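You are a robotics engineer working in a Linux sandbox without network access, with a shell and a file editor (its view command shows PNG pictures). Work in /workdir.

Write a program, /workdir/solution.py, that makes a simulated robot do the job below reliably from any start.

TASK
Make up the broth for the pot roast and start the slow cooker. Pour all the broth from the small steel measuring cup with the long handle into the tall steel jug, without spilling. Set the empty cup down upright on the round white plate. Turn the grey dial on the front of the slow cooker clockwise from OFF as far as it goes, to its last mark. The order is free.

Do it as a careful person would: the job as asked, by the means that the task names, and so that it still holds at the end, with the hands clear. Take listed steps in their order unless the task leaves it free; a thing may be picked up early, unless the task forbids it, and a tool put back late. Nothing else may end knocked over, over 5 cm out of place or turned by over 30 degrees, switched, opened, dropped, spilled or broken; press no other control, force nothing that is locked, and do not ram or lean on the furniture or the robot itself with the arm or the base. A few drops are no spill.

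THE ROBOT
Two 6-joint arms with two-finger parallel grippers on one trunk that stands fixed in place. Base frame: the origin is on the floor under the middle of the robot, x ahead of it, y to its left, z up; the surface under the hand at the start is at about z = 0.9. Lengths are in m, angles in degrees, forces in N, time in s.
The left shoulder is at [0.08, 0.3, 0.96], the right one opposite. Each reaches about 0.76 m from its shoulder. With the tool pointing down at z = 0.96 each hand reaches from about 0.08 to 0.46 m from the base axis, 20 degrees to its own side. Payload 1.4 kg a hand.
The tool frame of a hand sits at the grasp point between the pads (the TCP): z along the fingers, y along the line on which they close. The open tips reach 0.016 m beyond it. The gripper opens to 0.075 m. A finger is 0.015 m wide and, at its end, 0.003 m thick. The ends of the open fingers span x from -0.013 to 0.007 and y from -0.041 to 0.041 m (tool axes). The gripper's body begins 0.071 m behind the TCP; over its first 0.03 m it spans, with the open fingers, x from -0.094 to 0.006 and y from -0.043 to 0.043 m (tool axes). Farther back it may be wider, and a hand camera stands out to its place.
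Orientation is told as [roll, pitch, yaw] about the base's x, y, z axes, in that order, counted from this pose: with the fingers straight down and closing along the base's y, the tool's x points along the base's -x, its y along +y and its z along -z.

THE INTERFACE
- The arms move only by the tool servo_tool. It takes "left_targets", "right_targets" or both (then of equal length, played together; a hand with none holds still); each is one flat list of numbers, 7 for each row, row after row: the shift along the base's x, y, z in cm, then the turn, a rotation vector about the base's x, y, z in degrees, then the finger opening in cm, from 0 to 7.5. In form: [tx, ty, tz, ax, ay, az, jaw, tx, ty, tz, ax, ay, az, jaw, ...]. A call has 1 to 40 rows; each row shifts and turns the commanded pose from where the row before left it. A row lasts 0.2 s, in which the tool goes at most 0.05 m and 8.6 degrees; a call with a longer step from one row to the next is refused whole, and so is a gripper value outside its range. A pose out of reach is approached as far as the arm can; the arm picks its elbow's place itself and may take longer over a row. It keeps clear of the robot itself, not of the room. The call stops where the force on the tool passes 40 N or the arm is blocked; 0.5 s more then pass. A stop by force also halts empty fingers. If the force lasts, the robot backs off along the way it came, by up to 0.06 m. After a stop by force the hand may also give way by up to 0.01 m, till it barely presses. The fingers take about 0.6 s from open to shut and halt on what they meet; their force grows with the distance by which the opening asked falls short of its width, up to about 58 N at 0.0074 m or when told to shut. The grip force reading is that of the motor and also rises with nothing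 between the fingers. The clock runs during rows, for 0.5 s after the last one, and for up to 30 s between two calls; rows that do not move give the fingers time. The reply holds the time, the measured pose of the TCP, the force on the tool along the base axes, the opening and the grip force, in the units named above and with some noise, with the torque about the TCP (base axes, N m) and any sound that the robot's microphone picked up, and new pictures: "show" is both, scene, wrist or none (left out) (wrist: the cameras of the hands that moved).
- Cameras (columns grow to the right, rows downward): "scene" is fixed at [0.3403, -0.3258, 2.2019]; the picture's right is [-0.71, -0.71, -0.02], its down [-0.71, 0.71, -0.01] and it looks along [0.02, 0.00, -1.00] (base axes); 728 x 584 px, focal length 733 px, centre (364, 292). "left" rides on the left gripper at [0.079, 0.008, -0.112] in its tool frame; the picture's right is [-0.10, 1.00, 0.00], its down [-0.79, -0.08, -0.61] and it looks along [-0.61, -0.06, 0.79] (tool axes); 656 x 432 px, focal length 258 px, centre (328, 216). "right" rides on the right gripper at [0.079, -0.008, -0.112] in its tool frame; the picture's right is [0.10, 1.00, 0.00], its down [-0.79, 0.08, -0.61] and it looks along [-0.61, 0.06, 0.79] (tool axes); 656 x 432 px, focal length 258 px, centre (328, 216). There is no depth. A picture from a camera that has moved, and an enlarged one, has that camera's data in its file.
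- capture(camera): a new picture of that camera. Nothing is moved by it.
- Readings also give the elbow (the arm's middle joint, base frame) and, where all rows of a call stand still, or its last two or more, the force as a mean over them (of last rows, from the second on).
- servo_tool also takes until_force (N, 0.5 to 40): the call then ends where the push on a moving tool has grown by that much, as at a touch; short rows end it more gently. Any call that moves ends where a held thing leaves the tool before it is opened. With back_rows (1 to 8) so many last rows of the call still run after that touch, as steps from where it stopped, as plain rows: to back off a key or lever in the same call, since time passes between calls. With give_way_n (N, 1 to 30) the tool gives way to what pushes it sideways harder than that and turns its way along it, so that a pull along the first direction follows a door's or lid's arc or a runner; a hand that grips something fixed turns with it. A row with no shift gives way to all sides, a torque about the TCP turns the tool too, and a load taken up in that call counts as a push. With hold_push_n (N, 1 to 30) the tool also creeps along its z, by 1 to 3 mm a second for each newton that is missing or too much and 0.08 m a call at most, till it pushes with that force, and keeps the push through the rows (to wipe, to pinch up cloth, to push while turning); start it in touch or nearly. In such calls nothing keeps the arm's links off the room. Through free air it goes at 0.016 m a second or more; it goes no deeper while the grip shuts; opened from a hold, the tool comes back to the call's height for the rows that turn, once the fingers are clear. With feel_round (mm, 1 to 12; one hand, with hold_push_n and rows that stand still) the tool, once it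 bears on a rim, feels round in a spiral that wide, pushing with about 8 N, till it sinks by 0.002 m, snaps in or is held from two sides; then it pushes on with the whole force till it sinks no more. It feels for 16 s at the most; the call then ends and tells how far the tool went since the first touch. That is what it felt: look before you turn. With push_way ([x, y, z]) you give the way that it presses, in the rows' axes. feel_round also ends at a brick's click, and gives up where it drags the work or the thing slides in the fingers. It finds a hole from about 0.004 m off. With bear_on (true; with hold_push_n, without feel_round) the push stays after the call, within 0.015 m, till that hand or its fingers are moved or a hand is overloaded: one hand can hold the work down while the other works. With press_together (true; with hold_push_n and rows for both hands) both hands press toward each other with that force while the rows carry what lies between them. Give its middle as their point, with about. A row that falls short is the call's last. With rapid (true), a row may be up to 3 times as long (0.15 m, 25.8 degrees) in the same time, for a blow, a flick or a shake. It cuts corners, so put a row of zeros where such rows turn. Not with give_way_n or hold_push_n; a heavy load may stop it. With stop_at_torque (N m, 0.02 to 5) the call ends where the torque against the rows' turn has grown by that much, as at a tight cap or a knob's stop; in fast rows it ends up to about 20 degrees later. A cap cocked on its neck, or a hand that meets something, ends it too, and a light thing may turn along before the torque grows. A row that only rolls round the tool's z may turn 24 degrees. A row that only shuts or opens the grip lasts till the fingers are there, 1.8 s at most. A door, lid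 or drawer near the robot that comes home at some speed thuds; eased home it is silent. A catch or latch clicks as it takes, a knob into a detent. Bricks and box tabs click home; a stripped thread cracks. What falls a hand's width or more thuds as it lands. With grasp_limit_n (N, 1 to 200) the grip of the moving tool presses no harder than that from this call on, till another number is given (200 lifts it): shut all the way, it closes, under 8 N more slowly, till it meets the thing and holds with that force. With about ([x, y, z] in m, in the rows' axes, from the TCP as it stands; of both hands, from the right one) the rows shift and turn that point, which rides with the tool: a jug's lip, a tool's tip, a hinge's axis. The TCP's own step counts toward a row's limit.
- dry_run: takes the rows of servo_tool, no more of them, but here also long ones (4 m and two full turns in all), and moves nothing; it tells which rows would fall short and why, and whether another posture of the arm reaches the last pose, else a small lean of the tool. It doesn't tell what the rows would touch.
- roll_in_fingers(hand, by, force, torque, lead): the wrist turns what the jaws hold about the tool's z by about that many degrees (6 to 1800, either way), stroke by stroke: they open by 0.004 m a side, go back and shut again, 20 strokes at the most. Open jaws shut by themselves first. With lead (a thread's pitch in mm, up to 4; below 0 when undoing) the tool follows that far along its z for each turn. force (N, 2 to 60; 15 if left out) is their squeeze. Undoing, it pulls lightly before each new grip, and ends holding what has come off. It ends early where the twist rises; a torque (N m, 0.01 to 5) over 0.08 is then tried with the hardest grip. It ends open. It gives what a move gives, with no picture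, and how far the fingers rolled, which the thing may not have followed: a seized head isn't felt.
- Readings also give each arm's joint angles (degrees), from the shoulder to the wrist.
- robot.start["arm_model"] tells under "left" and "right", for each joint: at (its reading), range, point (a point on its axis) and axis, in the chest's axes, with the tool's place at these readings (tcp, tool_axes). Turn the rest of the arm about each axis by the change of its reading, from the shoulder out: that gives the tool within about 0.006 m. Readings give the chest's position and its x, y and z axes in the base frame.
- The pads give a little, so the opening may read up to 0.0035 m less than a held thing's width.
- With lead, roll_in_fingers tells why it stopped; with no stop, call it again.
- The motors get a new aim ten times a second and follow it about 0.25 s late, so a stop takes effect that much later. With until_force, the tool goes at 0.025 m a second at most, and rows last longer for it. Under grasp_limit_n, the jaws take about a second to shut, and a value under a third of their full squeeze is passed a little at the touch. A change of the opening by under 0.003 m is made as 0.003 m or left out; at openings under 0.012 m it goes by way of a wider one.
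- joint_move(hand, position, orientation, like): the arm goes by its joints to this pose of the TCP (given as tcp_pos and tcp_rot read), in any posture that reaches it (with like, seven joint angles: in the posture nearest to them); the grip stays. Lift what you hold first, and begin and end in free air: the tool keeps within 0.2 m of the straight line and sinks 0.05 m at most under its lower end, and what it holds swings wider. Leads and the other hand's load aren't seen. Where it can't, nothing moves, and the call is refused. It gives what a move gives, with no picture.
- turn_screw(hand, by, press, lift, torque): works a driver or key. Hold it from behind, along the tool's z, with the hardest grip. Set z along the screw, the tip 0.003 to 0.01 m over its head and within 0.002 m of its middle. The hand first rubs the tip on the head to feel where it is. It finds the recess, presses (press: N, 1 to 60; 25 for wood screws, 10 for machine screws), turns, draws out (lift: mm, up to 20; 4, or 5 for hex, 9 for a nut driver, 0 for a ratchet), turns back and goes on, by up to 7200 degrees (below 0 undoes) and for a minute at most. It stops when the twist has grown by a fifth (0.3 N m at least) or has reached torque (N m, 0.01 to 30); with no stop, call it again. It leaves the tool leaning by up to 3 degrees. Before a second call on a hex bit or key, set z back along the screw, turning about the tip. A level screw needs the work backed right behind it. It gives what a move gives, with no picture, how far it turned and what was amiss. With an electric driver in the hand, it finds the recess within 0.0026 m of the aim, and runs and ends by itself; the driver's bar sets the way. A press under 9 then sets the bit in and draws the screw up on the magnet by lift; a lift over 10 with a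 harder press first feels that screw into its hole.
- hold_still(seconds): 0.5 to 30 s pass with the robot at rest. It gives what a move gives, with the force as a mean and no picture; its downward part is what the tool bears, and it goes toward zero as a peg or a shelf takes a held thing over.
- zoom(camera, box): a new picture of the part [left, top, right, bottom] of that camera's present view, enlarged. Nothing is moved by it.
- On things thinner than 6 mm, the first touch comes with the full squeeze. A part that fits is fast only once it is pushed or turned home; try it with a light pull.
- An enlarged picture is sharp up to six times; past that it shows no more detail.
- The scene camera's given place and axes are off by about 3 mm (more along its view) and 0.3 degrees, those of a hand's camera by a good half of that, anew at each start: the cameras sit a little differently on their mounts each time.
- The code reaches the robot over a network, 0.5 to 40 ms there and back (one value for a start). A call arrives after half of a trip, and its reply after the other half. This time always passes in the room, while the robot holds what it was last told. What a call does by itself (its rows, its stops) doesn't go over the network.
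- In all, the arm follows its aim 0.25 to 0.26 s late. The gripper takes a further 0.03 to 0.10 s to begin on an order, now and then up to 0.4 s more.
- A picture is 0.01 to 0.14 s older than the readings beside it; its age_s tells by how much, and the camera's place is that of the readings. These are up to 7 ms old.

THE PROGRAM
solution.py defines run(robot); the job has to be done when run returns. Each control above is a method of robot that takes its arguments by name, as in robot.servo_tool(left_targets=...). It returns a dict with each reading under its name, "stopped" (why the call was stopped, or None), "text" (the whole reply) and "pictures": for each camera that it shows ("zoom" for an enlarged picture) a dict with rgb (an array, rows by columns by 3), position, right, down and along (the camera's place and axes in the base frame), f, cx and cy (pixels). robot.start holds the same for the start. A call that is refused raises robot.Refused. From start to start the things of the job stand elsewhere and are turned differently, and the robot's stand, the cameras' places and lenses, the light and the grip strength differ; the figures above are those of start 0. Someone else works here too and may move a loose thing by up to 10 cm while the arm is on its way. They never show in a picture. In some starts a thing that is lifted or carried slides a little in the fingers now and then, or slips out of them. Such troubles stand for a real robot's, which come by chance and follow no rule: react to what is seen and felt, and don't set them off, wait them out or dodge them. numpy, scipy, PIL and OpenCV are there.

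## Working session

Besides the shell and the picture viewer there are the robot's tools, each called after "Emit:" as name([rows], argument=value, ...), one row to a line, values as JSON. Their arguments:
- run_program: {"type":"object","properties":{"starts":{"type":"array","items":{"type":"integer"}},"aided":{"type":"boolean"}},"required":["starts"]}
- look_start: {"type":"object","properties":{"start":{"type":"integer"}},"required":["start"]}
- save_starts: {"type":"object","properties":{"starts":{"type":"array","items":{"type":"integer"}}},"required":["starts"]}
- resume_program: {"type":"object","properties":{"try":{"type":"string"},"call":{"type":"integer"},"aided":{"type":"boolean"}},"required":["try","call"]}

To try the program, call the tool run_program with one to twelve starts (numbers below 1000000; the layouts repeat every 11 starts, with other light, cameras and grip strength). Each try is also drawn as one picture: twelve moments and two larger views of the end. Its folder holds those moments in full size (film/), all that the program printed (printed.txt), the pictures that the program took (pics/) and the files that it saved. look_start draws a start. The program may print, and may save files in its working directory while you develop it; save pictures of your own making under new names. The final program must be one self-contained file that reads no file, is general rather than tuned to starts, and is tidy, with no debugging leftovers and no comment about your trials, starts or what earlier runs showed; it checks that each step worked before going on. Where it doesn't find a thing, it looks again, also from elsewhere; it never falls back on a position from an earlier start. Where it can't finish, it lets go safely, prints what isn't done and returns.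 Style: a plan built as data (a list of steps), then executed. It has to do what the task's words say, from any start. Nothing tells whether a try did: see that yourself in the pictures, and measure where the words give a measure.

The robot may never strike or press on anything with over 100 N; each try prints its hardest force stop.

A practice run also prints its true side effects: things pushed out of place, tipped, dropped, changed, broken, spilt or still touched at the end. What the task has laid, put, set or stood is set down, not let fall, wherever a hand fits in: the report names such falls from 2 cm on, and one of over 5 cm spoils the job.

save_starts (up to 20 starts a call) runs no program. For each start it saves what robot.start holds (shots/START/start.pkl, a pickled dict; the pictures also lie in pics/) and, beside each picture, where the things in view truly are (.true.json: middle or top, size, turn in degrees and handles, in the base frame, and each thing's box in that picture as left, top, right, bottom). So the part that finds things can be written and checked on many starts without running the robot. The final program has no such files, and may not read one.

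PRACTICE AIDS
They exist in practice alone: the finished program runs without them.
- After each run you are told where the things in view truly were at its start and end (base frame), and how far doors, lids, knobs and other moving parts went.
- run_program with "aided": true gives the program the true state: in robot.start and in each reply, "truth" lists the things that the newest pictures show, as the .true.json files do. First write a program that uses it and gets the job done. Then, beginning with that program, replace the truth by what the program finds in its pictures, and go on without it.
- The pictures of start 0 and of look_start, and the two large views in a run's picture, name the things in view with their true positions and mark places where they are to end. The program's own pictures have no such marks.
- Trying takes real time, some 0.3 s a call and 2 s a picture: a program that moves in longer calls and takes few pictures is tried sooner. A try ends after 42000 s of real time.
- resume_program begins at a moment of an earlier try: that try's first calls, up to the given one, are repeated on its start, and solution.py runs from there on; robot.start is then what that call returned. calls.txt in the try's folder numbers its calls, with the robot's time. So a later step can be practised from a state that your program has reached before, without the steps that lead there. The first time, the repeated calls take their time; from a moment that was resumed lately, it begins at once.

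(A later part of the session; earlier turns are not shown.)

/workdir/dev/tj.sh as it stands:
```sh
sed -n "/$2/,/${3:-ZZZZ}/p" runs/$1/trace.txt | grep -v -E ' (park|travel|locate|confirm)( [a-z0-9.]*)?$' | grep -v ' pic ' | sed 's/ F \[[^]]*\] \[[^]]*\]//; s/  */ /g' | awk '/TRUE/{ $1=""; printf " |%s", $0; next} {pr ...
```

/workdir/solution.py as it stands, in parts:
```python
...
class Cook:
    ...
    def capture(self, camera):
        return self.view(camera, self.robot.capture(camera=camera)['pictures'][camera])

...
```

Emit:
run_program(starts=[106,107,108,109,110,111], aided=true)

```text
start 106: the program ran to its end; ended at 303 s after 160 calls; force stops 0; side effects: none; picture: runs/030_start106/film.png
truly, at the start (base frame, m): measuring cup middle [0.605, 0.074, 0.926], turned -3.0 degrees; steel jug middle [0.659, -0.257, 0.964], turned 39.0 degrees; side plate middle [0.594, 0.272, 0.91], turned -170.0 degrees; heat dial middle [0.786, -0.205, 0.972], turned to -60.0 degrees (shut -60.0, open 60.0); top drawer unit drawer middle [0.712, 0.362, 0.779], slid to 0.0 (shut 0.0, open 0.475); right pantry cupboard door middle [0.514, -0.399, 0.511], turned to 0.0 degrees (shut 0.0, open 108.0); clear key middle [0.795, -0.308, 0.963], slid to -0.0 (shut 0.0, open 0.002); second drawer unit drawer middle [0.712, 0.362, 0.635], slid to 0.0 (shut 0.0, open 0.475); timer key middle [0.795, -0.269, 0.963], slid to -0.0 (shut 0.0, open 0.002); red potato middle [0.813, 0.339, 0.939], turned -45.0 degrees; left pantry cupboard door middle [0.514, -0.101, 0.511], turned to 0.0 degrees (shut 0.0, open 108.0)
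truly, at the end (base frame, m): measuring cup middle [0.588, 0.227, 0.932], turned -92.0 degrees; steel jug middle [0.662, -0.266, 0.964], turned 40.0 degrees; side plate middle [0.594, 0.272, 0.91], turned -170.0 degrees; heat dial middle [0.786, -0.205, 0.972], turned to 60.0 degrees (shut -60.0, open 60.0)
truly, parts that move: heat dial turns from -60 (shut) to 60 (open) degrees: -60 at the start, -60 to 60 on the way, 60 at the end; top drawer unit drawer slides from 0 (shut) to 475 (open) mm: 0 at the start, 0 to 0 on the way, 0 at the end; right pantry cupboard door turns from 0 (shut) to 108 (open) degrees: 0 at the start, 0 to 0 on the way, 0 at the end; clear key slides from 0 (shut) to 2 (open) mm: -0 at the start, -0 to -0 on the way, -0 at the end; second drawer unit drawer slides from 0 (shut) to 475 (open) mm: 0 at the start, 0 to 0 on the way, 0 at the end; timer key slides from 0 (shut) to 2 (open) mm: -0 at the start, -0 to -0 on the way, -0 at the end; left pantry cupboard door turns from 0 (shut) to 108 (open) degrees: 0 at the start, 0 to 0 on the way, 0 at the end; dial turns from 0 (shut) to 355 (open) degrees: 0 at the start, 0 to 0 on the way, 0 at the end
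Trying to pour the broth into the jug: the cup has been moved.
Trying to make room in front of the dial: the jug has been moved.

start 107: the program ran to its end; ended at 229 s after 141 calls; force stops 0; side effects: none; picture: runs/030_start107/film.png
truly, at the start (base frame, m): measuring cup middle [0.657, 0.046, 0.926], turned 107.0 degrees; steel jug middle [0.601, -0.156, 0.964], turned 125.0 degrees; side plate middle [0.562, 0.352, 0.91], turned 170.0 degrees; heat dial middle [0.786, -0.205, 0.972], turned to -60.0 degrees (shut -60.0, open 60.0); top drawer unit drawer middle [0.712, 0.362, 0.779], slid to 0.0 (shut 0.0, open 0.475); right pantry cupboard door middle [0.514, -0.399, 0.511], turned to 0.0 degrees (shut 0.0, open 108.0); second drawer unit drawer middle [0.712, 0.362, 0.635], slid to 0.0 (shut 0.0, open 0.475); left pantry cupboard door middle [0.514, -0.101, 0.511], turned to 0.0 degrees (shut 0.0, open 108.0)
truly, at the end (base frame, m): measuring cup middle [0.542, 0.391, 0.932], turned 114.0 degrees; steel jug middle [0.602, -0.156, 0.964], turned 124.0 degrees; side plate middle [0.562, 0.352, 0.91], turned 170.0 degrees; heat dial middle [0.786, -0.205, 0.972], turned to 60.0 degrees (shut -60.0, open 60.0)
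truly, parts that move: heat dial turns from -60 (shut) to 60 (open) degrees: -60 at the start, -60 to 60 on the way, 60 at the end; top drawer unit drawer slides from 0 (shut) to 475 (open) mm: 0 at the start, 0 to 0 on the way, 0 at the end; right pantry cupboard door turns from 0 (shut) to 108 (open) degrees: 0 at the start, 0 to 0 on the way, 0 at the end; second drawer unit drawer slides from 0 (shut) to 475 (open) mm: 0 at the start, 0 to 0 on the way, 0 at the end; left pantry cupboard door turns from 0 (shut) to 108 (open) degrees: 0 at the start, 0 to 0 on the way, 0 at the end; dial turns from 0 (shut) to 355 (open) degrees: 0 at the start, 0 to 0 on the way, 0 at the end; timer key slides from 0 (shut) to 2 (open) mm: -0 at the start, -0 to -0 on the way, -0 at the end; clear key slides from 0 (shut) to 2 (open) mm: -0 at the start, -0 to -0 on the way, -0 at the end
Trying to pour the broth into the jug: the cup has been moved.
Trying to make room in front of the dial: the jug has been moved.

start 108: the program ran to its end; ended at 238 s after 143 calls; force stops 0; side effects: none; picture: runs/030_start108/film.png
truly, at the start (base frame, m): measuring cup middle [0.574, -0.009, 0.926], turned -151.0 degrees; steel jug middle [0.649, -0.313, 0.964], turned 167.0 degrees; side plate middle [0.553, 0.18, 0.91], turned -90.0 degrees; heat dial middle [0.786, -0.305, 0.972], turned to -60.0 degrees (shut -60.0, open 60.0); top drawer unit drawer middle [0.712, 0.262, 0.779], slid to 0.0 (shut 0.0, open 0.475); red potato middle [0.746, 0.285, 0.939], turned -45.0 degrees; red potato middle [0.761, 0.382, 0.939], turned -61.0 degrees; second drawer unit drawer middle [0.712, 0.262, 0.635], slid to 0.0 (shut 0.0, open 0.475); left pantry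 cupboard door middle [0.514, -0.201, 0.511], turned to 0.0 degrees (shut 0.0, open 108.0); garlic bulb middle [0.743, 0.535, 0.948], turned -90.0 degrees; wooden board middle [0.808, 0.415, 0.911], turned -87.0 degrees; red potato middle [0.821, 0.29, 0.941], turned 16.0 degrees; red potato middle [0.824, 0.371, 0.936], turned -72.0 degrees; right pantry cupboard door middle [0.514, -0.499, 0.511], turned to 0.0 degrees (shut 0.0, open 108.0)
truly, at the end (base frame, m): measuring cup middle [0.546, 0.141, 0.932], turned -104.0 degrees; steel jug middle [0.647, -0.314, 0.964], turned 168.0 degrees; side plate middle [0.553, 0.18, 0.91], turned -90.0 degrees; heat dial middle [0.786, -0.305, 0.972], turned to 60.0 degrees (shut -60.0, open 60.0)
truly, parts that move: heat dial turns from -60 (shut) to 60 (open) degrees: -60 at the start, -60 to 60 on the way, 60 at the end; top drawer unit drawer slides from 0 (shut) to 475 (open) mm: 0 at the start, 0 to 0 on the way, 0 at the end; second drawer unit drawer slides from 0 (shut) to 475 (open) mm: 0 at the start, 0 to 0 on the way, 0 at the end; left pantry cupboard door turns from 0 (shut) to 108 (open) degrees: 0 at the start, 0 to 0 on the way, 0 at the end; right pantry cupboard door turns from 0 (shut) to 108 (open) degrees: 0 at the start, 0 to 0 on the way, 0 at the end; dial turns from 0 (shut) to 355 (open) degrees: 0 at the start, 0 to 0 on the way, 0 at the end; clear key slides from 0 (shut) to 2 (open) mm: -0 at the start, -0 to -0 on the way, -0 at the end; timer key slides from 0 (shut) to 2 (open) mm: -0 at the start, -0 to -0 on the way, -0 at the end
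Trying to pour the broth into the jug: the cup has been moved.
Trying to make room in front of the dial: the jug has been moved.

start 109: the program ran to its end; ended at 359 s after 206 calls; force stops 0; side effects: measuring cup tipped; spilled 99 ml or g; measuring cup was dropped, not set down; something was spilt; picture: runs/030_start109/film.png
truly, at the start (base frame, m): measuring cup middle [0.691, -0.033, 0.926], turned -85.0 degrees; steel jug middle [0.603, -0.23, 0.964], turned -74.0 degrees; side plate middle [0.585, 0.201, 0.91], turned -88.0 degrees; heat dial middle [0.786, -0.255, 0.972], turned to -60.0 degrees (shut -60.0, open 60.0); top drawer unit drawer middle [0.712, 0.312, 0.779], slid to 0.0 (shut 0.0, open 0.475); second drawer unit drawer middle [0.712, 0.312, 0.635], slid to 0.0 (shut 0.0, open 0.475); timer key middle [0.795, -0.319, 0.963], slid to -0.0 (shut 0.0, open 0.002); clear key middle [0.795, -0.358, 0.963], slid to -0.0 (shut 0.0, open 0.002); red potato middle [0.813, 0.301, 0.939], turned -45.0 degrees; left pantry cupboard door middle [0.514, -0.151, 0.511], turned to 0.0 degrees (shut 0.0, open 108.0); right pantry cupboard door middle [0.514, -0.449, 0.511], turned to 0.0 degrees (shut 0.0, open 108.0); red potato middle [0.828, 0.398, 0.939], turned -61.0 degrees
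truly, at the end (base frame, m): measuring cup middle [0.665, 0.067, 0.937], turned 137.0 degrees; steel jug middle [0.595, -0.232, 0.964], turned -71.0 degrees; side plate middle [0.585, 0.201, 0.91], turned -88.0 degrees; heat dial middle [0.786, -0.255, 0.972], turned to 60.0 degrees (shut -60.0, open 60.0)
truly, parts that move: heat dial turns from -60 (shut) to 60 (open) degrees: -60 at the start, -60 to 60 on the way, 60 at the end; top drawer unit drawer slides from 0 (shut) to 475 (open) mm: 0 at the start, 0 to 0 on the way, 0 at the end; second drawer unit drawer slides from 0 (shut) to 475 (open) mm: 0 at the start, 0 to 0 on the way, 0 at the end; timer key slides from 0 (shut) to 2 (open) mm: -0 at the start, -0 to -0 on the way, -0 at the end; clear key slides from 0 (shut) to 2 (open) mm: -0 at the start, -0 to -0 on the way, -0 at the end; left pantry cupboard door turns from 0 (shut) to 108 (open) degrees: 0 at the start, 0 to 0 on the way, 0 at the end; right pantry cupboard door turns from 0 (shut) to 108 (open) degrees: 0 at the start, 0 to 0 on the way, 0 at the end; dial turns from 0 (shut) to 355 (open) degrees: 0 at the start, 0 to 0 on the way, 0 at the end
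Trying to pour the broth into the jug: the cup has been moved.
Trying to pour the broth into the jug: the right arm was stopped: stopped in row 13 (right hand): the held thing left the tool; the commanded pose is now the measured one.
Trying to pour the broth into the jug: there is no safe way to take the cup.
Trying to pour the broth into the jug: there is no safe way to take the cup.
Not done: pour the broth into the jug.
Not done: set the empty cup on the plate.

start 110: the program ran to its end; ended at 211 s after 138 calls; force stops 0; side effects: none; picture: runs/030_start110/film.png
truly, at the start (base frame, m): measuring cup middle [0.458, -0.442, 0.926], turned -95.0 degrees; steel jug middle [0.316, -0.654, 0.964], turned 159.0 degrees; side plate middle [0.6, -0.249, 0.91], turned 45.0 degrees; heat dial middle [0.375, -0.736, 0.972], turned to -60.0 degrees (shut -60.0, open 60.0); timer key middle [0.337, -0.788, 0.963], slid to -0.0 (shut 0.0, open 0.002); onion piece middle [0.405, -0.824, 1.066], turned -51.0 degrees; onion piece middle [0.461, -0.775, 1.065], turned 153.0 degrees; onion piece middle [0.481, -0.764, 1.066], turned -71.0 degrees; onion piece middle [0.373, -0.864, 1.065], turned -163.0 degrees; onion piece middle [0.407, -0.857, 1.066], turned -173.0 degrees; onion piece middle [0.502, -0.764, 1.065], turned -54.0 degrees; onion piece middle [0.494, -0.774, 1.065], turned -46.0 degrees; onion piece middle [0.517, -0.766, 1.066], turned -66.0 degrees; onion piece middle [0.387, -0.897, 1.065], turned -159.0 degrees; onion piece middle [0.363, -0.914, 1.065], turned -101.0 degrees; onion piece middle [0.338, -0.925, 1.066], turned -112.0 degrees
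truly, at the end (base frame, m): measuring cup middle [0.589, -0.3, 0.932], turned -90.0 degrees; steel jug middle [0.308, -0.665, 0.964], turned 164.0 degrees; side plate middle [0.6, -0.249, 0.91], turned 45.0 degrees; heat dial middle [0.375, -0.736, 0.972], turned to 60.0 degrees (shut -60.0, open 60.0); clear key middle [0.309, -0.815, 0.963], slid to -0.0 (shut 0.0, open 0.002)
truly, parts that move: heat dial turns from -60 (shut) to 60 (open) degrees: -60 at the start, -60 to 60 on the way, 60 at the end; timer key slides from 0 (shut) to 2 (open) mm: -0 at the start, -0 to -0 on the way, -0 at the end; dial turns from 0 (shut) to 355 (open) degrees: 0 at the start, 0 to 0 on the way, 0 at the end; top drawer unit drawer slides from 0 (shut) to 475 (open) mm: 0 at the start, 0 to 0 on the way, 0 at the end; clear key slides from 0 (shut) to 2 (open) mm: -0 at the start, -0 to -0 on the way, -0 at the end; second drawer unit drawer slides from 0 (shut) to 475 (open) mm: 0 at the start, 0 to 0 on the way, 0 at the end
Trying to pour the broth into the jug: the cup has been moved.
Trying to make room in front of the dial: the jug has been moved.

start 111: the program ran to its end; ended at 251 s after 151 calls; force stops 0; side effects: none; picture: runs/030_start111/film.png
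truly, at the start (base frame, m): measuring cup middle [0.45, -0.119, 0.926], turned 163.0 degrees; steel jug middle [0.466, -0.283, 0.964], turned 83.0 degrees; side plate middle [0.542, 0.141, 0.91], turned 78.0 degrees; heat dial middle [0.686, -0.405, 0.972], turned to -60.0 degrees (shut -60.0, open 60.0); top drawer unit drawer middle [0.612, 0.162, 0.779], slid to 0.0 (shut 0.0, open 0.475); left pantry cupboard door middle [0.414, -0.301, 0.511], turned to 0.0 degrees (shut 0.0, open 108.0); second drawer unit drawer middle [0.612, 0.162, 0.635], slid to 0.0 (shut 0.0, open 0.475); timer key middle [0.695, -0.469, 0.963], slid to -0.0 (shut 0.0, open 0.002); clear key middle [0.695, -0.508, 0.963], slid to -0.0 (shut 0.0, open 0.002)
truly, at the end (base frame, m): measuring cup middle [0.508, 0.123, 0.932], turned -155.0 degrees; steel jug middle [0.462, -0.28, 0.964], turned 83.0 degrees; side plate middle [0.542, 0.141, 0.91], turned 78.0 degrees; heat dial middle [0.686, -0.405, 0.972], turned to 60.0 degrees (shut -60.0, open 60.0)
truly, parts that move: heat dial turns from -60 (shut) to 60 (open) degrees: -60 at the start, -60 to 60 on the way, 60 at the end; top drawer unit drawer slides from 0 (shut) to 475 (open) mm: 0 at the start, 0 to 0 on the way, 0 at the end; left pantry cupboard door turns from 0 (shut) to 108 (open) degrees: 0 at the start, 0 to 0 on the way, 0 at the end; second drawer unit drawer slides from 0 (shut) to 475 (open) mm: 0 at the start, 0 to 0 on the way, 0 at the end; timer key slides from 0 (shut) to 2 (open) mm: -0 at the start, -0 to -0 on the way, -0 at the end; clear key slides from 0 (shut) to 2 (open) mm: -0 at the start, -0 to -0 on the way, -0 at the end; dial turns from 0 (shut) to 355 (open) degrees: 0 at the start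, 0 to 0 on the way, 0 at the end
Trying to pour the broth into the jug: the cup has been moved.
Trying to make room in front of the dial: the jug has been moved.
```

```bash
cd /workdir && awk '/lift_cup/{c++} c>=2' runs/030_start109/trace.txt | cut -c1-250 | head -64
```

```text
  55.2   TROUBLE lift_cup the cup has been moved
  55.2 recover
  55.2 park
  58.4     r # 37 11 [ 0.574 -0.016  1.036] err [  3.  -0. -15.] [-0.7  1.1  0. ] gap 0.0362 0.1 F [5.5, 2.8, -0.9] [-0.1, 0.07, 0.06] 
  59.3     r # 38 2 [ 0.573 -0.017  1.067] err [  1.  -2. -19.] [-0.7  1.1  0. ] gap 0.0362 0.1 F [0.0, -0.9, -2.7] [0.02, -0.1, -0.03] 
  59.3 park
  59.3 travel
  65.6     r # 39 28 [ 0.173 -0.491  1.117] err [ 3. -0. -3.] [ 0.8 -0.7  0.7] gap 0.0362 0.0 F [1.4, 1.6, -4.5] [-0.04, -0.08, -0.05] 
  65.6 locate plate
  65.6    pic p16_sz # 40 cup ([0.691, -0.033, 0.926], -85.0, 0) jug ([0.589, -0.318, 0.964], -67.0, 0) dial -60.0
  65.6    plate [0.582 0.208 0.92 ] yaw -2 merit 0.52
  65.6 locate cup
  65.6    pic p17_sz # 41 cup ([0.691, -0.033, 0.926], -85.0, 0) jug ([0.589, -0.318, 0.964], -67.0, 0) dial -60.0
  65.6    cup [0.683 0.015 0.951] yaw -84 merit 0.89
  65.6 locate jug
  65.6    pic p18_sz # 42 cup ([0.691, -0.033, 0.926], -85.0, 0) jug ([0.589, -0.318, 0.964], -67.0, 0) dial -60.0
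  65.6    jug [ 0.592 -0.332  1.027] yaw 112 merit 0.60
  65.6 locate cup
  65.6    pic p19_sz # 43 cup ([0.691, -0.033, 0.926], -85.0, 0) jug ([0.589, -0.318, 0.964], -67.0, 0) dial -60.0
  65.6    cup [0.683 0.015 0.951] yaw -84 merit 0.91
  65.6    safest take the cup: right risk 0.39 cost 0.91 lean 90 at [ 0.102  0.    -0.001]
  65.6 lift_cup
  65.6 travel 0.036
  76.2     r # 44 34 [0.684 0.012 1.031] err [ 1. -3.  5.] [-0.  -1.   0.4] gap 0.0362 0.0 F [3.1, 0.3, 2.2] [-0.11, 0.1, 0.04] 
  76.2 confirm cup 0.008
  76.2    pic p20_sz # 45 cup ([0.691, -0.033, 0.926], -85.0, 0) jug ([0.589, -0.318, 0.964], -67.0, 0) dial -60.0
  76.2    cup None
  76.2 confirm jug 0.02
  76.2    pic p21_sz # 46 cup ([0.691, -0.033, 0.926], -85.0, 0) jug ([0.589, -0.318, 0.964], -67.0, 0) dial -60.0
  76.2    jug [ 0.592 -0.332  1.027] yaw 112 merit 0.61
  76.2 confirm plate 0.02
  76.2    pic p22_sz # 47 cup ([0.691, -0.033, 0.926], -85.0, 0) jug ([0.589, -0.318, 0.964], -67.0, 0) dial -60.0
  76.2    plate [0.582 0.209 0.92 ] yaw 0 merit 0.51
  76.2    pic p23_r # 48 cup ([0.691, -0.033, 0.926], -85.0, 0) jug ([0.589, -0.318, 0.964], -67.0, 0) dial -60.0
  76.2    sight merit 0.54 shift [11.909 -2.665 -8.367] turn [1.5 2.7 2.5]
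  76.2    learn [ 1.1 -1.   0.6 -0.7  3.  -1.5] [-12.   1.   0.]
  80.3     r # 49 11 [ 0.642 -0.098  0.97 ] err [ 1.  4. -0.] [ 0.   0.1 -0.2] gap 0.0362 0.1 F [1.0, 1.0, 2.3] [-0.06, 0.1, -0.01] 
  81.2     r # 50 2 [ 0.643 -0.098  0.96 ] err [1. 4. 0.] [ 0.   0.1 -0.3] gap 0.0362 0.0 F [0.0, -0.1, 1.3] [-0.05, 0.07, -0.02] 
  81.9     r # 51 1 [ 0.641 -0.101  0.958] err [-0.  1. -2.] [0.1 0.2 0.2] gap 0.0362 0.1 F [3.6, 1.9, -1.0] [-0.05, 0.07, -0.07] 
  82.8     r # 52 2 [ 0.64  -0.102  0.949] err [-1.  0. -1.] [0.1 0.2 0.2] gap 0.0362 0.0 F [0.7, 0.3, 2.1] [-0.06, 0.06, -0.06] 
  82.8 confirm cup
  82.8    pic p24_sz # 53 cup ([0.691, -0.033, 0.926], -85.0, 0) jug ([0.589, -0.318, 0.964], -67.0, 0) dial -60.0
  82.8    cup [0.683 0.015 0.951] yaw -84 merit 0.91
  85.3     r # 54 8 [ 0.691 -0.087  0.949] err [-3. -1. -1.] [ 0.2 -0.   0.3] gap 0.0362 0.1 F [-5.7, -0.8, 1.4] [0.0, -0.06, 0.01] 
  86.1     r # 55 1 [ 0.694 -0.087  0.951] err [ 0. -0.  1.] [ 0.1 -0.3 -0.2] gap 0.0362 0.1 F [-8.7, -2.9, 2.5] [0.04, -0.12, 0.04] 
  87.4     r # 56 3 [ 0.696 -0.087  0.955] err [ 2. -0.  5.] [ 0.4 -0.8 -0.3] gap 0.002 56.9 F [-4.6, -1.2, 1.3] [0.08, -0.01, -0.03] 
  88.3     r # 57 2 [ 0.696 -0.087  0.956] err [ 2. -0. -6.] [ 0.3 -0.3 -0.1] gap 0.002 57.2 F [0.1, -0.7, -2.3] [0.13, -0.11, -0.01] 
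  89.6     r # 58 4 [ 0.694 -0.087  0.958] err [ -0.  -1. -27.] [-1.6  3.9 -0. ] gap 0.002 56.4 F [3.4, 0.0, -0.6] [-0.06, 0.12, -0.03] 
  90.9     r # 59 4 [ 0.694 -0.086  0.965] err [ -1.   0. -20.] [-1.1  2.1 -0.2] gap 0.002 56.9 F [-0.8, -0.6, -2.9] [-0.21, 0.06, 0.05] 
  92.1     r # 60 3 [ 0.694 -0.088  0.977] err [-0. -1. -8.] [-0.7  0.6 -0. ] gap 0.002 57.0 F [-4.3, -0.8, -3.7] [-0.22, -0.04, -0.01] 
  93.0     r # 61 2 [ 0.694 -0.085  0.987] err [0. 1. 2.] [-0.1 -0.2  0.1] gap 0.002 56.9 F [-1.1, -0.3, -4.2] [-0.2, -0.05, 0.04] 
  93.0 FAKE jug believed off by [-0.007 -0.063  0.   ]
  93.0    safest pour: right risk 0.00 cost 0.00 lean 90 at [ 0.102  0.    -0.001]
  93.0 travel
  96.8     r # 62 40 [ 0.699 -0.134  1.179] err [158. 405.  82.] [ 1.2 -5.5 24.2] gap 0.0 40.4 F [0.0, -0.1, -0.7] [0.0, 0.0, -0.01] stopped in row 13 (right hand): the held thing left the tool; the commanded pose is now the measured one heard: thud 
  96.8   TROUBLE travel the right arm was stopped: stopped in row 13 (right hand): the held thing left the tool; the commanded pose is now the measured one
  96.8 recover
  96.8 let_go
  98.1     r # 63 3 [ 0.699 -0.134  1.179] err [-0.  0.  0.] [0. 0. 0.] gap 0.036 0.0 F [-1.3, -1.0, -1.0] [0.01, -0.01, -0.01] 
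 100.8     r # 64 11 [ 0.645 -0.146  1.18 ] err [ 4.  2. -5.] [-0.1  0.8 -0.2] gap 0.036 0.0 F [5.8, 1.5, 1.4] [0.01, 0.08, -0.04] 
 101.7     r # 65 2 [ 0.646 -0.147  1.209] err [  4.   1. -12.] [-0.2  1.  -0.2] gap 0.036 0.0 F [-1.5, 0.1, -3.4] [-0.01, -0.07, -0.04] 
 101.7 park
 101.7 travel
 107.0     r # 66 23 [ 0.174 -0.491  1.123] err [ 4. -1.  3.] [ 0.4 -0.1  0.6] gap 0.036 0.0 F [-0.4, -1.5, 4.7] [0.06, 0.03, 0.08] 
```

View /workdir/runs/030_start109/film.png

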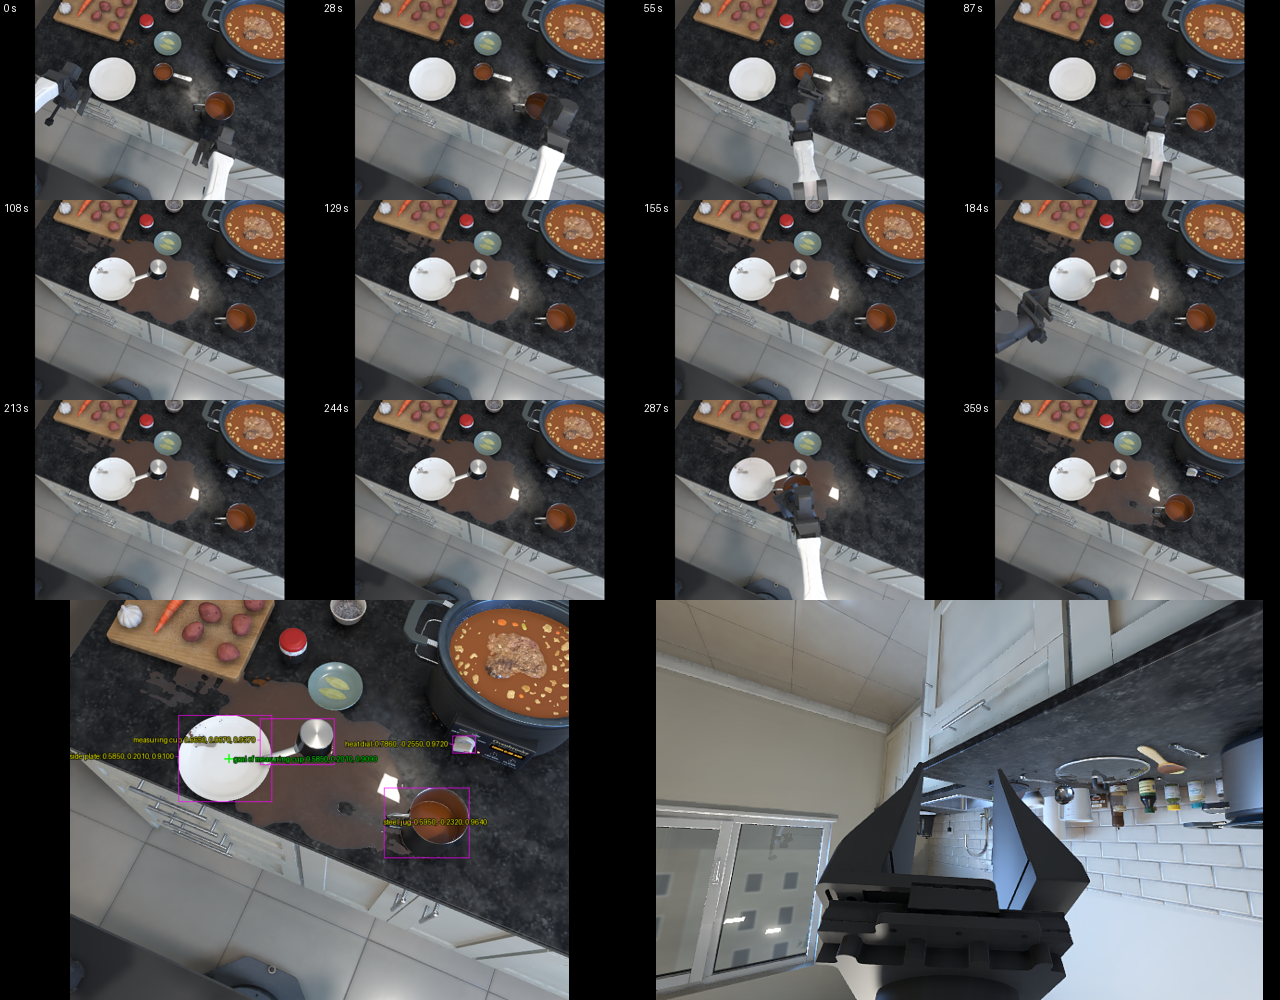

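```bash
cd /workdir && cat dev/watch.py dev/w_jug.py dev/mk.sh; sed -n 59,64p runs/030_start109/calls.txt | cut -c1-300; ls runs/030_start109 | grep -v "^p[0-9]"; ls runs/030_start109/pics | head
```

```text
# ---- logs the true pose of jug and cup after every move near them
_send = Arm.send
WATCH = {'on': 0}
def _look():
    r = _T['cook'].robot.r.capture(camera='scene')
    tr = {t['name']: t for t in r.get('truth') or []}
    log('      TRUE', *[f"{n.split()[-1]} {tr[n]['centre']} y{tr[n].get('yaw')} t{tr[n].get('tilt')} foot {tr[n].get('foot_top_z')}" for n in WATCH['names'] if n in tr])
def send(self, moves, *a, **k):
    c = _T['cook']
    if c.load and ('steel ' + c.load.name in WATCH['names'] or 'measuring ' + c.load.name in WATCH['names']): WATCH['on'] = 4
    if WATCH['on'] and len(moves) > 4 and c.load:
        for i in range(0, len(moves), 2): _send(self, moves[i:i + 2], *a, **k); _look()
        return
    _send(self, moves, *a, **k)
    if WATCH['on']: WATCH['on'] -= 1; _look()
Arm.send = send
WATCH['names'] = ['steel jug']
PLAN[:] = [replace(s, needs=(), tries=2) for s in PLAN if s.action in (Cook.survey, Cook.make_room, Cook.return_jug)]
_i0 = Cook.__init__
def _i1(self, robot):
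    robot.start['pictures'] = robot.r.capture(camera='scene')['pictures']; _i0(self, robot)
Cook.__init__ = _i1
python3 - "$1" <<'E'
import sys
s=open(sys.argv[1]).read().replace('#KIN',open('/workdir/dev/kin.py').read())
open('/workdir/solution.py','w').write(s)
E
59 90.9 s servo_tool
60 92.1 s servo_tool
61 93.0 s servo_tool
62 96.8 s servo_tool
63 98.1 s servo_tool
64 100.8 s servo_tool
calls.txt
film
film.png
pics
printed.txt
solution.py
trace.txt
000_left.json
000_left.png
000_right.json
000_right.png
000_scene.json
000_scene.png
006_scene.json
006_scene.png
007_zoom.json
007_zoom.png
```

```bash
cd /workdir && cat > dev/x_slip.py <<'E'
import numpy as np, cv2
def run(robot):
    def look(tag):
        r = robot.capture(camera='right')
        cv2.imwrite(f'x_{tag}.jpg', r['pictures']['right']['rgb'][::-1, ::-1, ::-1])
        s = robot.capture(camera='scene')
        t = {t['name']: t for t in s['truth']}.get('measuring cup')
        print('   ', tag, t and (t['centre'], t.get('yaw'), t.get('tilt')))
    look(0)
    for i in range(1, 7):
        r = robot.servo_tool(right_targets=[0, 0, 1.6, 0, 0, 0, 0] * 2, show='none')
        print(r['time'], r['right_tcp_pos'], r['right_tcp_rot'], r['right_finger_gap'], r['right_grasp_force'], r['stopped'])
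        look(i)
        if r['stopped']: break
E
cp dev/x_slip.py solution.py
```

```text
(no output)
```

Emit:
resume_program(try="030_start109", call=61, aided=true)

```text
start 109: the program ran to its end; ended at 99 s after 20 calls; force stops 0; side effects: measuring cup tipped; spilled 94 ml or g; broth jug was pushed out of place; measuring cup was dropped, not set down; something was spilt; picture: runs/031_start109/film.png
truly, at the start (base frame, m): measuring cup middle [0.691, -0.033, 0.926], turned -85.0 degrees; steel jug middle [0.603, -0.23, 0.964], turned -74.0 degrees; side plate middle [0.585, 0.201, 0.91], turned -88.0 degrees; heat dial middle [0.786, -0.255, 0.972], turned to -60.0 degrees (shut -60.0, open 60.0); top drawer unit drawer middle [0.712, 0.312, 0.779], slid to 0.0 (shut 0.0, open 0.475); second drawer unit drawer middle [0.712, 0.312, 0.635], slid to 0.0 (shut 0.0, open 0.475); timer key middle [0.795, -0.319, 0.963], slid to -0.0 (shut 0.0, open 0.002); clear key middle [0.795, -0.358, 0.963], slid to -0.0 (shut 0.0, open 0.002); red potato middle [0.813, 0.301, 0.939], turned -45.0 degrees; left pantry cupboard door middle [0.514, -0.151, 0.511], turned to 0.0 degrees (shut 0.0, open 108.0); right pantry cupboard door middle [0.514, -0.449, 0.511], turned to 0.0 degrees (shut 0.0, open 108.0); red potato middle [0.828, 0.398, 0.939], turned -61.0 degrees
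truly, at the end (base frame, m): 
truly, parts that move: heat dial turns from -60 (shut) to 60 (open) degrees: -60 at the start, -60 to -60 on the way, -60 at the end; top drawer unit drawer slides from 0 (shut) to 475 (open) mm: 0 at the start, 0 to 0 on the way, 0 at the end; second drawer unit drawer slides from 0 (shut) to 475 (open) mm: 0 at the start, 0 to 0 on the way, 0 at the end; timer key slides from 0 (shut) to 2 (open) mm: -0 at the start, -0 to -0 on the way, -0 at the end; clear key slides from 0 (shut) to 2 (open) mm: -0 at the start, -0 to -0 on the way, -0 at the end; left pantry cupboard door turns from 0 (shut) to 108 (open) degrees: 0 at the start, 0 to 0 on the way, 0 at the end; right pantry cupboard door turns from 0 (shut) to 108 (open) degrees: 0 at the start, 0 to 0 on the way, 0 at the end; dial turns from 0 (shut) to 355 (open) degrees: 0 at the start, 0 to 0 on the way, 0 at the end
    0 ([0.69, -0.032, 0.957], -84.0, 1)
94.0 [0.7096, -0.0902, 1.0139] [89.9, 1.4, -71.5] 0.002 57.3 None
    1 ([0.692, -0.031, 0.993], -84.0, 2)
94.9 [0.7115, -0.0902, 1.0432] [89.7, 1.5, -71.6] 0.002 56.5 None
    2 ([0.694, -0.03, 1.022], -84.0, 1)
96.0 [0.7124, -0.0903, 1.0758] [89.8, 1.5, -71.5] 0.002 57.1 None
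    3 ([0.695, -0.03, 1.055], -84.0, 1)
97.0 [0.7145, -0.0897, 1.1073] [90.1, 1.5, -71.5] 0.002 57.8 None
    4 ([0.698, -0.029, 1.086], -84.0, 2)
98.0 [0.7153, -0.0894, 1.1433] [90.5, 2.1, -71.5] 0.008 0.0 None
    5 ([0.709, -0.065, 0.985], -130.0, 83)
99.0 [0.7144, -0.0897, 1.1544] [91.8, 2.4, -71.4] 0.0 40.6 stopped in row 1 (right hand): the held thing left the tool; the commanded pose is now the measured one
    6 None
```

```bash
cd /workdir && for r in 106 107 108 110 111; do echo == $r; grep -E "FAKE|line_up|TROUBLE (confirm|travel|safest|sight)|rest_cup|out of reach|safest (take|pour)" runs/030_start$r/trace.txt | cut -c1-130; done
```

```text
== 106
   9.2 FAKE cup believed off by [ 0.073 -0.023  0.   ]
   9.2    safest take the cup: left risk 1.27 cost 2.86
  38.2   TROUBLE confirm the cup has been moved
  46.8    safest take the cup: left risk 0.14 cost 1.63
 101.5    safest take the cup: right risk 0.35 cost 0.84 lean 90 at [ 0.102  0.    -0.001]
 126.2 FAKE jug believed off by [0.04  0.001 0.   ]
 126.2    safest pour: right risk 0.01 cost 0.01 lean 90 at [ 0.102  0.    -0.001]
 136.5    line_up None
 136.5    safest pour: right risk 0.00 cost 0.00 lean 90 at [ 0.102  0.    -0.001]
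 140.8    line_up [-0.005  0.002  0.   ]
 155.1 FAKE plate believed off by [ 0.009 -0.051  0.   ]
 168.8    line_up None
 174.6    line_up [-0.001 -0.002  0.   ]
 192.1 FAKE jug believed off by [-0.028  0.066  0.   ]
 198.9   TROUBLE confirm the jug has been moved
== 107
   9.2 FAKE cup believed off by [-0.005 -0.046  0.   ]
   9.2    safest take the cup: left risk 0.35 cost 0.86 lean 90 at [ 0.102  0.    -0.001]
  22.0   TROUBLE confirm the cup has been moved
  32.7    safest take the cup: left risk 0.35 cost 0.86 lean 90 at [ 0.102  0.    -0.001]
  59.4 FAKE jug believed off by [ 0.048 -0.007  0.   ]
  59.4    safest pour: left risk 0.54 cost 0.54 lean 90 at [ 0.102  0.    -0.001]
  68.4    line_up None
  68.4    safest pour: left risk 0.01 cost 0.01 lean 90 at [ 0.102  0.    -0.001]
  72.7    line_up [0.003 0.005 0.   ]
  85.3 FAKE plate believed off by [ 0.032 -0.078  0.   ]
  96.0    line_up None
 103.6    line_up [-0.001  0.002  0.   ]
 117.8 FAKE jug believed off by [-0.006 -0.092  0.   ]
 123.7   TROUBLE confirm the jug has been moved
== 108
   9.2 FAKE cup believed off by [0.025 0.086 0.   ]
   9.2    safest take the cup: right risk 0.37 cost 0.85 lean 90 at [ 0.102  0.    -0.001]
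  22.7   TROUBLE confirm the cup has been moved
  33.9    safest take the cup: right risk 0.36 cost 0.85 lean 90 at [ 0.102  0.    -0.001]
  61.6 FAKE jug believed off by [ 0.046 -0.066  0.   ]
  61.6    safest pour: right risk 0.00 cost 0.00 lean 90 at [ 0.102  0.    -0.001]
  73.1    line_up None
  73.1    safest pour: right risk 0.00 cost 0.00 lean 90 at [ 0.102  0.    -0.001]
  78.1    line_up [ 0.001 -0.014  0.   ]
  93.3 FAKE plate believed off by [0.034 0.047 0.   ]
 107.1    line_up None
 112.8    line_up [-0.001  0.002  0.   ]
 131.7 FAKE jug believed off by [0.061 0.073 0.   ]
 138.4   TROUBLE confirm the jug has been moved
 227.9     r # 137 3 [ 0.635 -0.262  1.015] err [-3. -3. -0.] [-0.5  0.6 -0.1] gap 0.0448 0.1 F [-0.9, -0.1, -1.2] [0.02, -0.02, -
 229.2     r # 138 11 [ 0.644 -0.254  0.99 ] err [ 53.   0. -78.] [-1.1  5.2 -0.4] gap 0.045 0.6 F [2.3, -1.8, 0.6] [0.02, 0.15, 0
== 110
  12.6 FAKE cup believed off by [ 0.047 -0.052  0.   ]
  12.6    safest take the cup: right risk 0.98 cost 1.58 lean 90 at [ 0.102  0.    -0.001]
  20.5   TROUBLE confirm the cup has been moved
  28.5    safest take the cup: right risk 0.40 cost 1.00 lean 90 at [ 0.102  0.    -0.001]
  51.4 FAKE jug believed off by [ 0.004 -0.073  0.   ]
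  51.4    safest pour: right risk 0.02 cost 0.03 lean 90 at [ 0.102  0.    -0.001]
  62.6    line_up None
  62.6    safest pour: right risk 0.00 cost 0.00 lean 90 at [ 0.102  0.    -0.001]
  67.9    line_up [0.007 0.007 0.   ]
  81.4 FAKE plate believed off by [0.039 0.015 0.   ]
  95.1    line_up None
 101.2    line_up [-0.002 -0.001  0.   ]
 118.2 FAKE jug believed off by [0.053 0.015 0.   ]
 123.2   TROUBLE confirm the jug has been moved
== 111
   8.5 FAKE cup believed off by [0.036 0.066 0.   ]
   8.5    safest take the cup: right risk 0.37 cost 0.86 lean 90 at [ 0.102  0.    -0.001]
  19.3   TROUBLE confirm the cup has been moved
  28.6    safest take the cup: left risk 0.36 cost 0.86 lean 90 at [ 0.102  0.    -0.001]
  53.7 FAKE jug believed off by [ 0.074 -0.001  0.   ]
  53.7    safest pour: left risk 0.01 cost 0.01 lean 90 at [ 0.102  0.    -0.001]
  62.9    line_up None
  81.9    safest pour: left risk 0.00 cost 0.00 lean 90 at [ 0.102  0.    -0.001]
 104.6    line_up [-0.002 -0.004  0.   ]
 119.3 FAKE plate believed off by [-0.031  0.041  0.   ]
 131.4    line_up None
 137.1    line_up [-0.003 -0.002  0.   ]
 154.8 FAKE jug believed off by [ 0.006 -0.064  0.   ]
 159.6   TROUBLE confirm the jug has been moved
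```

```bash
cd /workdir && sed -n '/ 21[0-9]\.[0-9] move_jug/,$p' runs/030_start108/trace.txt | grep -v "pic " | cut -c1-330 | tail -32; echo; sed -n '/ 227.9/,$p' runs/030_start108/trace.txt | grep -v "pic " | cut -c1-400 | head -5;  echo; sh dev/tj.sh 030_start106 'STEP pour' 'lift_cup' | head -50
```

```text
 227.9     r # 137 3 [ 0.635 -0.262  1.015] err [-3. -3. -0.] [-0.5  0.6 -0.1] gap 0.0448 0.1 F [-0.9, -0.1, -1.2] [0.02, -0.02, -0.02]  right hand out of reach, approached as far as the arm can: row 1 (row 1: the arm can't take that pose from this posture; short by 0.0 m and 4.0 degrees)
 229.2     r # 138 11 [ 0.644 -0.254  0.99 ] err [ 53.   0. -78.] [-1.1  5.2 -0.4] gap 0.045 0.6 F [2.3, -1.8, 0.6] [0.02, 0.15, 0.04]  right hand out of reach, approached as far as the arm can: row 2 (row 2: the arm can't take that pose from this posture; short by 0.004 m and 0.0 degrees)
 232.5     r # 139 14 [ 0.604 -0.247  1.089] err [13.  7. 21.] [ 1.4 -4.6  0.6] gap 0.0448 0.0 F [2.8, 0.4, -0.3] [0.0, -0.08, 0.03] 
 233.4     r # 140 2 [ 0.598 -0.249  1.128] err [ 7.  6. 25.] [ 1.4 -4.8  0.6] gap 0.0448 0.1 F [-1.0, 0.0, -0.2] [-0.01, -0.04, -0.01] 
 233.4 park


 9.2 STEP pour the broth into the jug
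 9.2 plate [0.596 0.279 0.92 ] yaw 2 merit 0.46
 9.2 cup [0.564 0.082 0.951] yaw -4 merit 0.91
 9.2 jug [ 0.673 -0.24 1.027] yaw -140 merit 0.65
 9.2 cup [0.564 0.082 0.951] yaw -4 merit 0.91
 9.2 FAKE cup believed off by [ 0.073 -0.023 0. ]
 9.2 safest take the cup: left risk 1.27 cost 2.86
 9.2 swing_handle
 38.2 l # 14 23 [0.55 0.1 1.046] err [-3. 1. 0.] [ 0.2 0.3 -0. ] gap 0.036 0.1 
 38.2 confirm cup 0.008
 38.2 cup [0.564 0.081 0.951] yaw -3 merit 0.66
 38.2 TROUBLE confirm the cup has been moved
 38.2 TROUBLE swing_handle the cup has been moved
 38.2 recover
 41.4 l # 16 11 [0.519 0.112 1.095] err [ 7. -2. -8.] [ 0. 0.2 -0. ] gap 0.036 0.1 
 42.3 l # 17 2 [0.516 0.113 1.14 ] err [ 5. -1. 3.] [-0.3 -0.8 0.1] gap 0.036 0.2 
 46.8 l # 18 19 [0.173 0.492 1.125] err [3. 1. 5.] [ 0.6 -0.7 0. ] gap 0.036 0.1 
 46.8 plate [0.596 0.279 0.92 ] yaw 3 merit 0.46
 46.8 cup [0.564 0.082 0.951] yaw -4 merit 0.91
 46.8 jug [ 0.673 -0.24 1.027] yaw -140 merit 0.65
 46.8 cup [0.564 0.082 0.951] yaw -4 merit 0.91
 46.8 safest take the cup: left risk 0.14 cost 1.63
 46.8 swing_handle
 73.9 l # 23 28 [0.574 0.057 1.018] err [ 2. 0. -8.] [ 0.9 1. -0.2] gap 0.036 0.0 
 73.9 confirm cup 0.008
 73.9 cup [0.565 0.081 0.951] yaw -4 merit 0.37
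 73.9 confirm jug 0.02
 73.9 jug [ 0.673 -0.24 1.027] yaw -140 merit 0.64
 73.9 confirm plate 0.02
 73.9 plate [0.597 0.279 0.92 ] yaw -0 merit 0.37
 73.9 sight merit 0.68 shift [-0.245 -7.267 2.492] turn [ 1. 0.3 -0.1]
 73.9 learn [ 0.5 0.1 0.4 -0.3 0.3 -0.3] [-1. 3. -0.]
 77.7 l # 28 9 [0.621 0.136 1.018] err [0. 1. 9.] [ 0.2 -0.3 -0.1] gap 0.0 43.6 
 79.4 l # 29 6 [0.636 0.131 0.983] err [0. 2. 9.] [ 0.2 -0.7 -0.2] gap 0.0 44.2 
 80.6 l # 30 2 [0.637 0.13 0.973] err [ 1. 1. -1.] [ 0. -0.2 0.1] gap 0.0 44.1 
 82.2 l # 31 5 [0.647 0.125 0.942] err [-3. 1. -7.] [ 0.3 1.1 -0.1] gap 0.0 44.2 
 83.1 l # 32 2 [0.651 0.123 0.949] err [ 1. -1. -1.] [ 0.1 -0.3 -0.1] gap 0.0 44.2 
 84.7 l # 33 5 [0.665 0.092 0.953] err [4. 0. 3.] [ 0. -1.2 -0.1] gap 0.0 43.4 
 85.4 l # 34 1 [0.664 0.091 0.953] err [ 3. -1. 3.] [-0.2 -0.8 0.3] gap 0.0 43.9 
 86.9 l # 35 5 [0.661 0.057 0.952] err [ 1. -0. 2.] [-0.3 -0.5 0.3] gap 0.0 44.3 
 87.7 l # 36 1 [0.66 0.057 0.95 ] err [ 0. -1. 0.] [-0.1 0.1 0.2] gap 0.0 43.3 
 89.2 l # 37 5 [0.649 0.027 0.95 ] err [1. 1. 1.] [-0.1 0.1 -0. ] gap 0.0 44.0 
 90.8 l # 38 5 [ 0.629 -0.001 0.94 ] err [ 3. -1. -9.] [ 0.1 0.8 -0.3] gap 0.0 44.1 
 91.7 l # 39 2 [0.626 0.001 0.949] err [-0. 1. -1.] [-0.2 0.1 0.2] gap 0.0 43.4 
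 94.9 l # 40 13 [0.596 0.011 1.007] err [-0. -0. -3.] [ 0. 0.2 -0.2] gap 0.0 44.0 
 101.5 l # 41 29 [0.174 0.491 1.121] err [4. 1. 1.] [ 0.7 -0.6 -0.7] gap 0.0 43.6 
 101.5 cup [0.589 0.09 0.951] yaw -85 merit 0.90
 101.5 safest take the cup: right risk 0.35 cost 0.84 lean 90 at [ 0.102 0. -0.001]
 101.5 lift_cup
```

```bash
cd /workdir && sh dev/tj.sh 030_start108 'STEP put the' | cut -c1-140; grep -B8 -A4 "can't take that pose" runs/026_start9/trace.txt | grep -v "pic " | cut -c1-170 | head -30
```

```text
 206.7 STEP put the jug back
 206.7 jug [ 0.584 -0.545 1.027] yaw -8 merit 0.59
 206.7 safest put the jug back: right risk 0.22 cost 0.25 lean 48 at [-0.001 0.053 -0.012]
 206.7 move_jug
 210.3 r # 124 12 [ 0.539 -0.49 1.105] err [-1. -0. 3.] [ 1. -1.9 -0.4] gap 0.0448 0.1 
 210.3 confirm cup 0.02
 210.3 cup [0.555 0.182 0.951] yaw -104 merit 0.55
 210.3 confirm jug 0.008
 210.3 jug [ 0.585 -0.545 1.027] yaw -8 merit 0.48
 210.3 confirm plate 0.02
 210.3 plate [0.552 0.181 0.92 ] yaw -0 merit 0.45
 210.3 sight merit 0.65 shift [-9.561 6.647 1.345] turn [ 0.2 1.3 -0.7]
 210.3 learn [-0.1 -0.3 1.3 -4.5 0.4 0.9] [-14. -2. -0.]
 212.6 r # 129 2 [ 0.56 -0.488 1.078] err [-0. 2. 1.] [0.4 0.1 0.5] gap 0.0448 0.0 
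 215.1 r # 130 10 [ 0.59 -0.49 1.021] err [1. 2. 6.] [-0.1 -0.5 0.8] gap 0.0448 0.0 
 215.9 r # 131 1 [ 0.59 -0.493 1.015] err [ 0. -0. 0.] [-0.2 0.3 -0. ] gap 0.0448 0.0 
 217.8 r # 132 3 [ 0.59 -0.493 1.013] err [ 0. -1. -2.] [-0.2 0.4 -0.3] gap 0.0051 55.1 
 223.8 r # 133 27 [ 0.632 -0.267 1.016] err [ -5. -8. -17.] [-0.4 2.8 -1.2] gap 0.0049 54.8 
 223.8 put_down
 224.9 r # 134 3 [ 0.63 -0.266 1.014] err [-8. -7. -1.] [-0.3 1.9 -1.2] gap 0.0049 55.4 
 225.8 r # 135 2 [ 0.632 -0.263 1.015] err [-5. -4. -1.] [-0.4 1.1 -0.7] gap 0.0049 55.2 
 226.6 r # 136 1 [ 0.636 -0.26 1.015] err [-2. -1. -1.] [-0.3 0.6 0.1] gap 0.0049 54.9 
 226.6 let_go
 227.9 r # 137 3 [ 0.635 -0.262 1.015] err [-3. -3. -0.] [-0.5 0.6 -0.1] gap 0.0448 0.1 right hand out of reach, approached as far as the ar
 229.2 r # 138 11 [ 0.644 -0.254 0.99 ] err [ 53. 0. -78.] [-1.1 5.2 -0.4] gap 0.045 0.6 right hand out of reach, approached as far as the a
 232.5 r # 139 14 [ 0.604 -0.247 1.089] err [13. 7. 21.] [ 1.4 -4.6 0.6] gap 0.0448 0.0 
 233.4 r # 140 2 [ 0.598 -0.249 1.128] err [ 7. 6. 25.] [ 1.4 -4.8 0.6] gap 0.0448 0.1 
 237.7 r # 141 17 [ 0.18 -0.482 1.15 ] err [10. 9. 30.] [-2.1 -5.2 0.3] gap 0.0448 0.0 
 237.7 jug [ 0.624 -0.311 1.027] yaw -14 merit 0.58
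 237.7 jug [ 0.624 -0.311 1.027] yaw -14 merit 0.57
 237.7 STEP take the hands clear
 166.7     r # 97 1 [ 0.599 -0.116  1.011] err [-1. -1. -4.] [-0.4  0.8  0.2] gap 0.0446 0.0 F [2.0, 1.6, 0.2] [0.01, -0.03, 0.03] 
 168.0     r # 98 3 [ 0.599 -0.115  1.01 ] err [-1. -0. -5.] [-0.3  0.8  0.4] gap 0.006 54.4 F [4.1, 1.4, 1.7] [-0.16, 0.15, -0.02] 
 173.8     r # 99 26 [ 0.629 -0.352  1.011] err [ -7.   6. -18.] [0.4 3.3 0.2] gap 0.0058 55.0 F [-14.3, 4.0, -9.6] [-0.16, -0.21, -0.01] 
 173.8 put_down
 175.0     r # 100 3 [ 0.627 -0.353  1.009] err [-9.  5. -1.] [0.5 2.4 0.3] gap 0.0058 55.2 F [-4.1, 2.6, 0.2] [-0.09, 0.02, 0.05] 
 176.0     r # 101 2 [ 0.634 -0.357  1.009] err [-2.  1. -2.] [-0.   0.5  0. ] gap 0.0058 54.5 F [-5.5, 2.2, -0.7] [-0.22, 0.28, 0.04] 
 176.7     r # 102 1 [ 0.634 -0.357  1.009] err [-2.  1. -1.] [0.2 0.4 0.1] gap 0.0058 55.0 F [-3.1, 2.1, 0.6] [-0.17, 0.41, -0.01] 
 176.7 let_go
 178.0     r # 103 3 [ 0.633 -0.355  1.009] err [-3.  3. -2.] [0.  0.5 0.5] gap 0.0449 0.0 F [-1.9, 0.4, -2.0] [-0.04, 0.01, 0.04]  right hand out of reach, approached as
 180.7     r # 104 11 [ 0.608 -0.37   1.065] err [ 18. -12.   3.] [-0.1 -0.1 -0.6] gap 0.0449 0.0 F [6.9, -0.2, 2.6] [-0.02, -0.05, -0.05] 
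 181.6     r # 105 2 [ 0.602 -0.37   1.107] err [ 12. -11.  10.] [-0.3 -1.5 -0.7] gap 0.0449 0.1 F [-2.5, 1.6, 0.7] [0.02, -0.05, -0.09]  right hand out of reach, approac
 181.6 park
 181.6 travel
 185.3     r # 106 15 [ 0.173 -0.49   1.114] err [ 3.  1. -6.] [3.1 2.6 2.2] gap 0.0449 0.1 F [3.3, 0.7, 1.9] [-0.06, -0.01, -0.04] 
 185.3 locate jug
```

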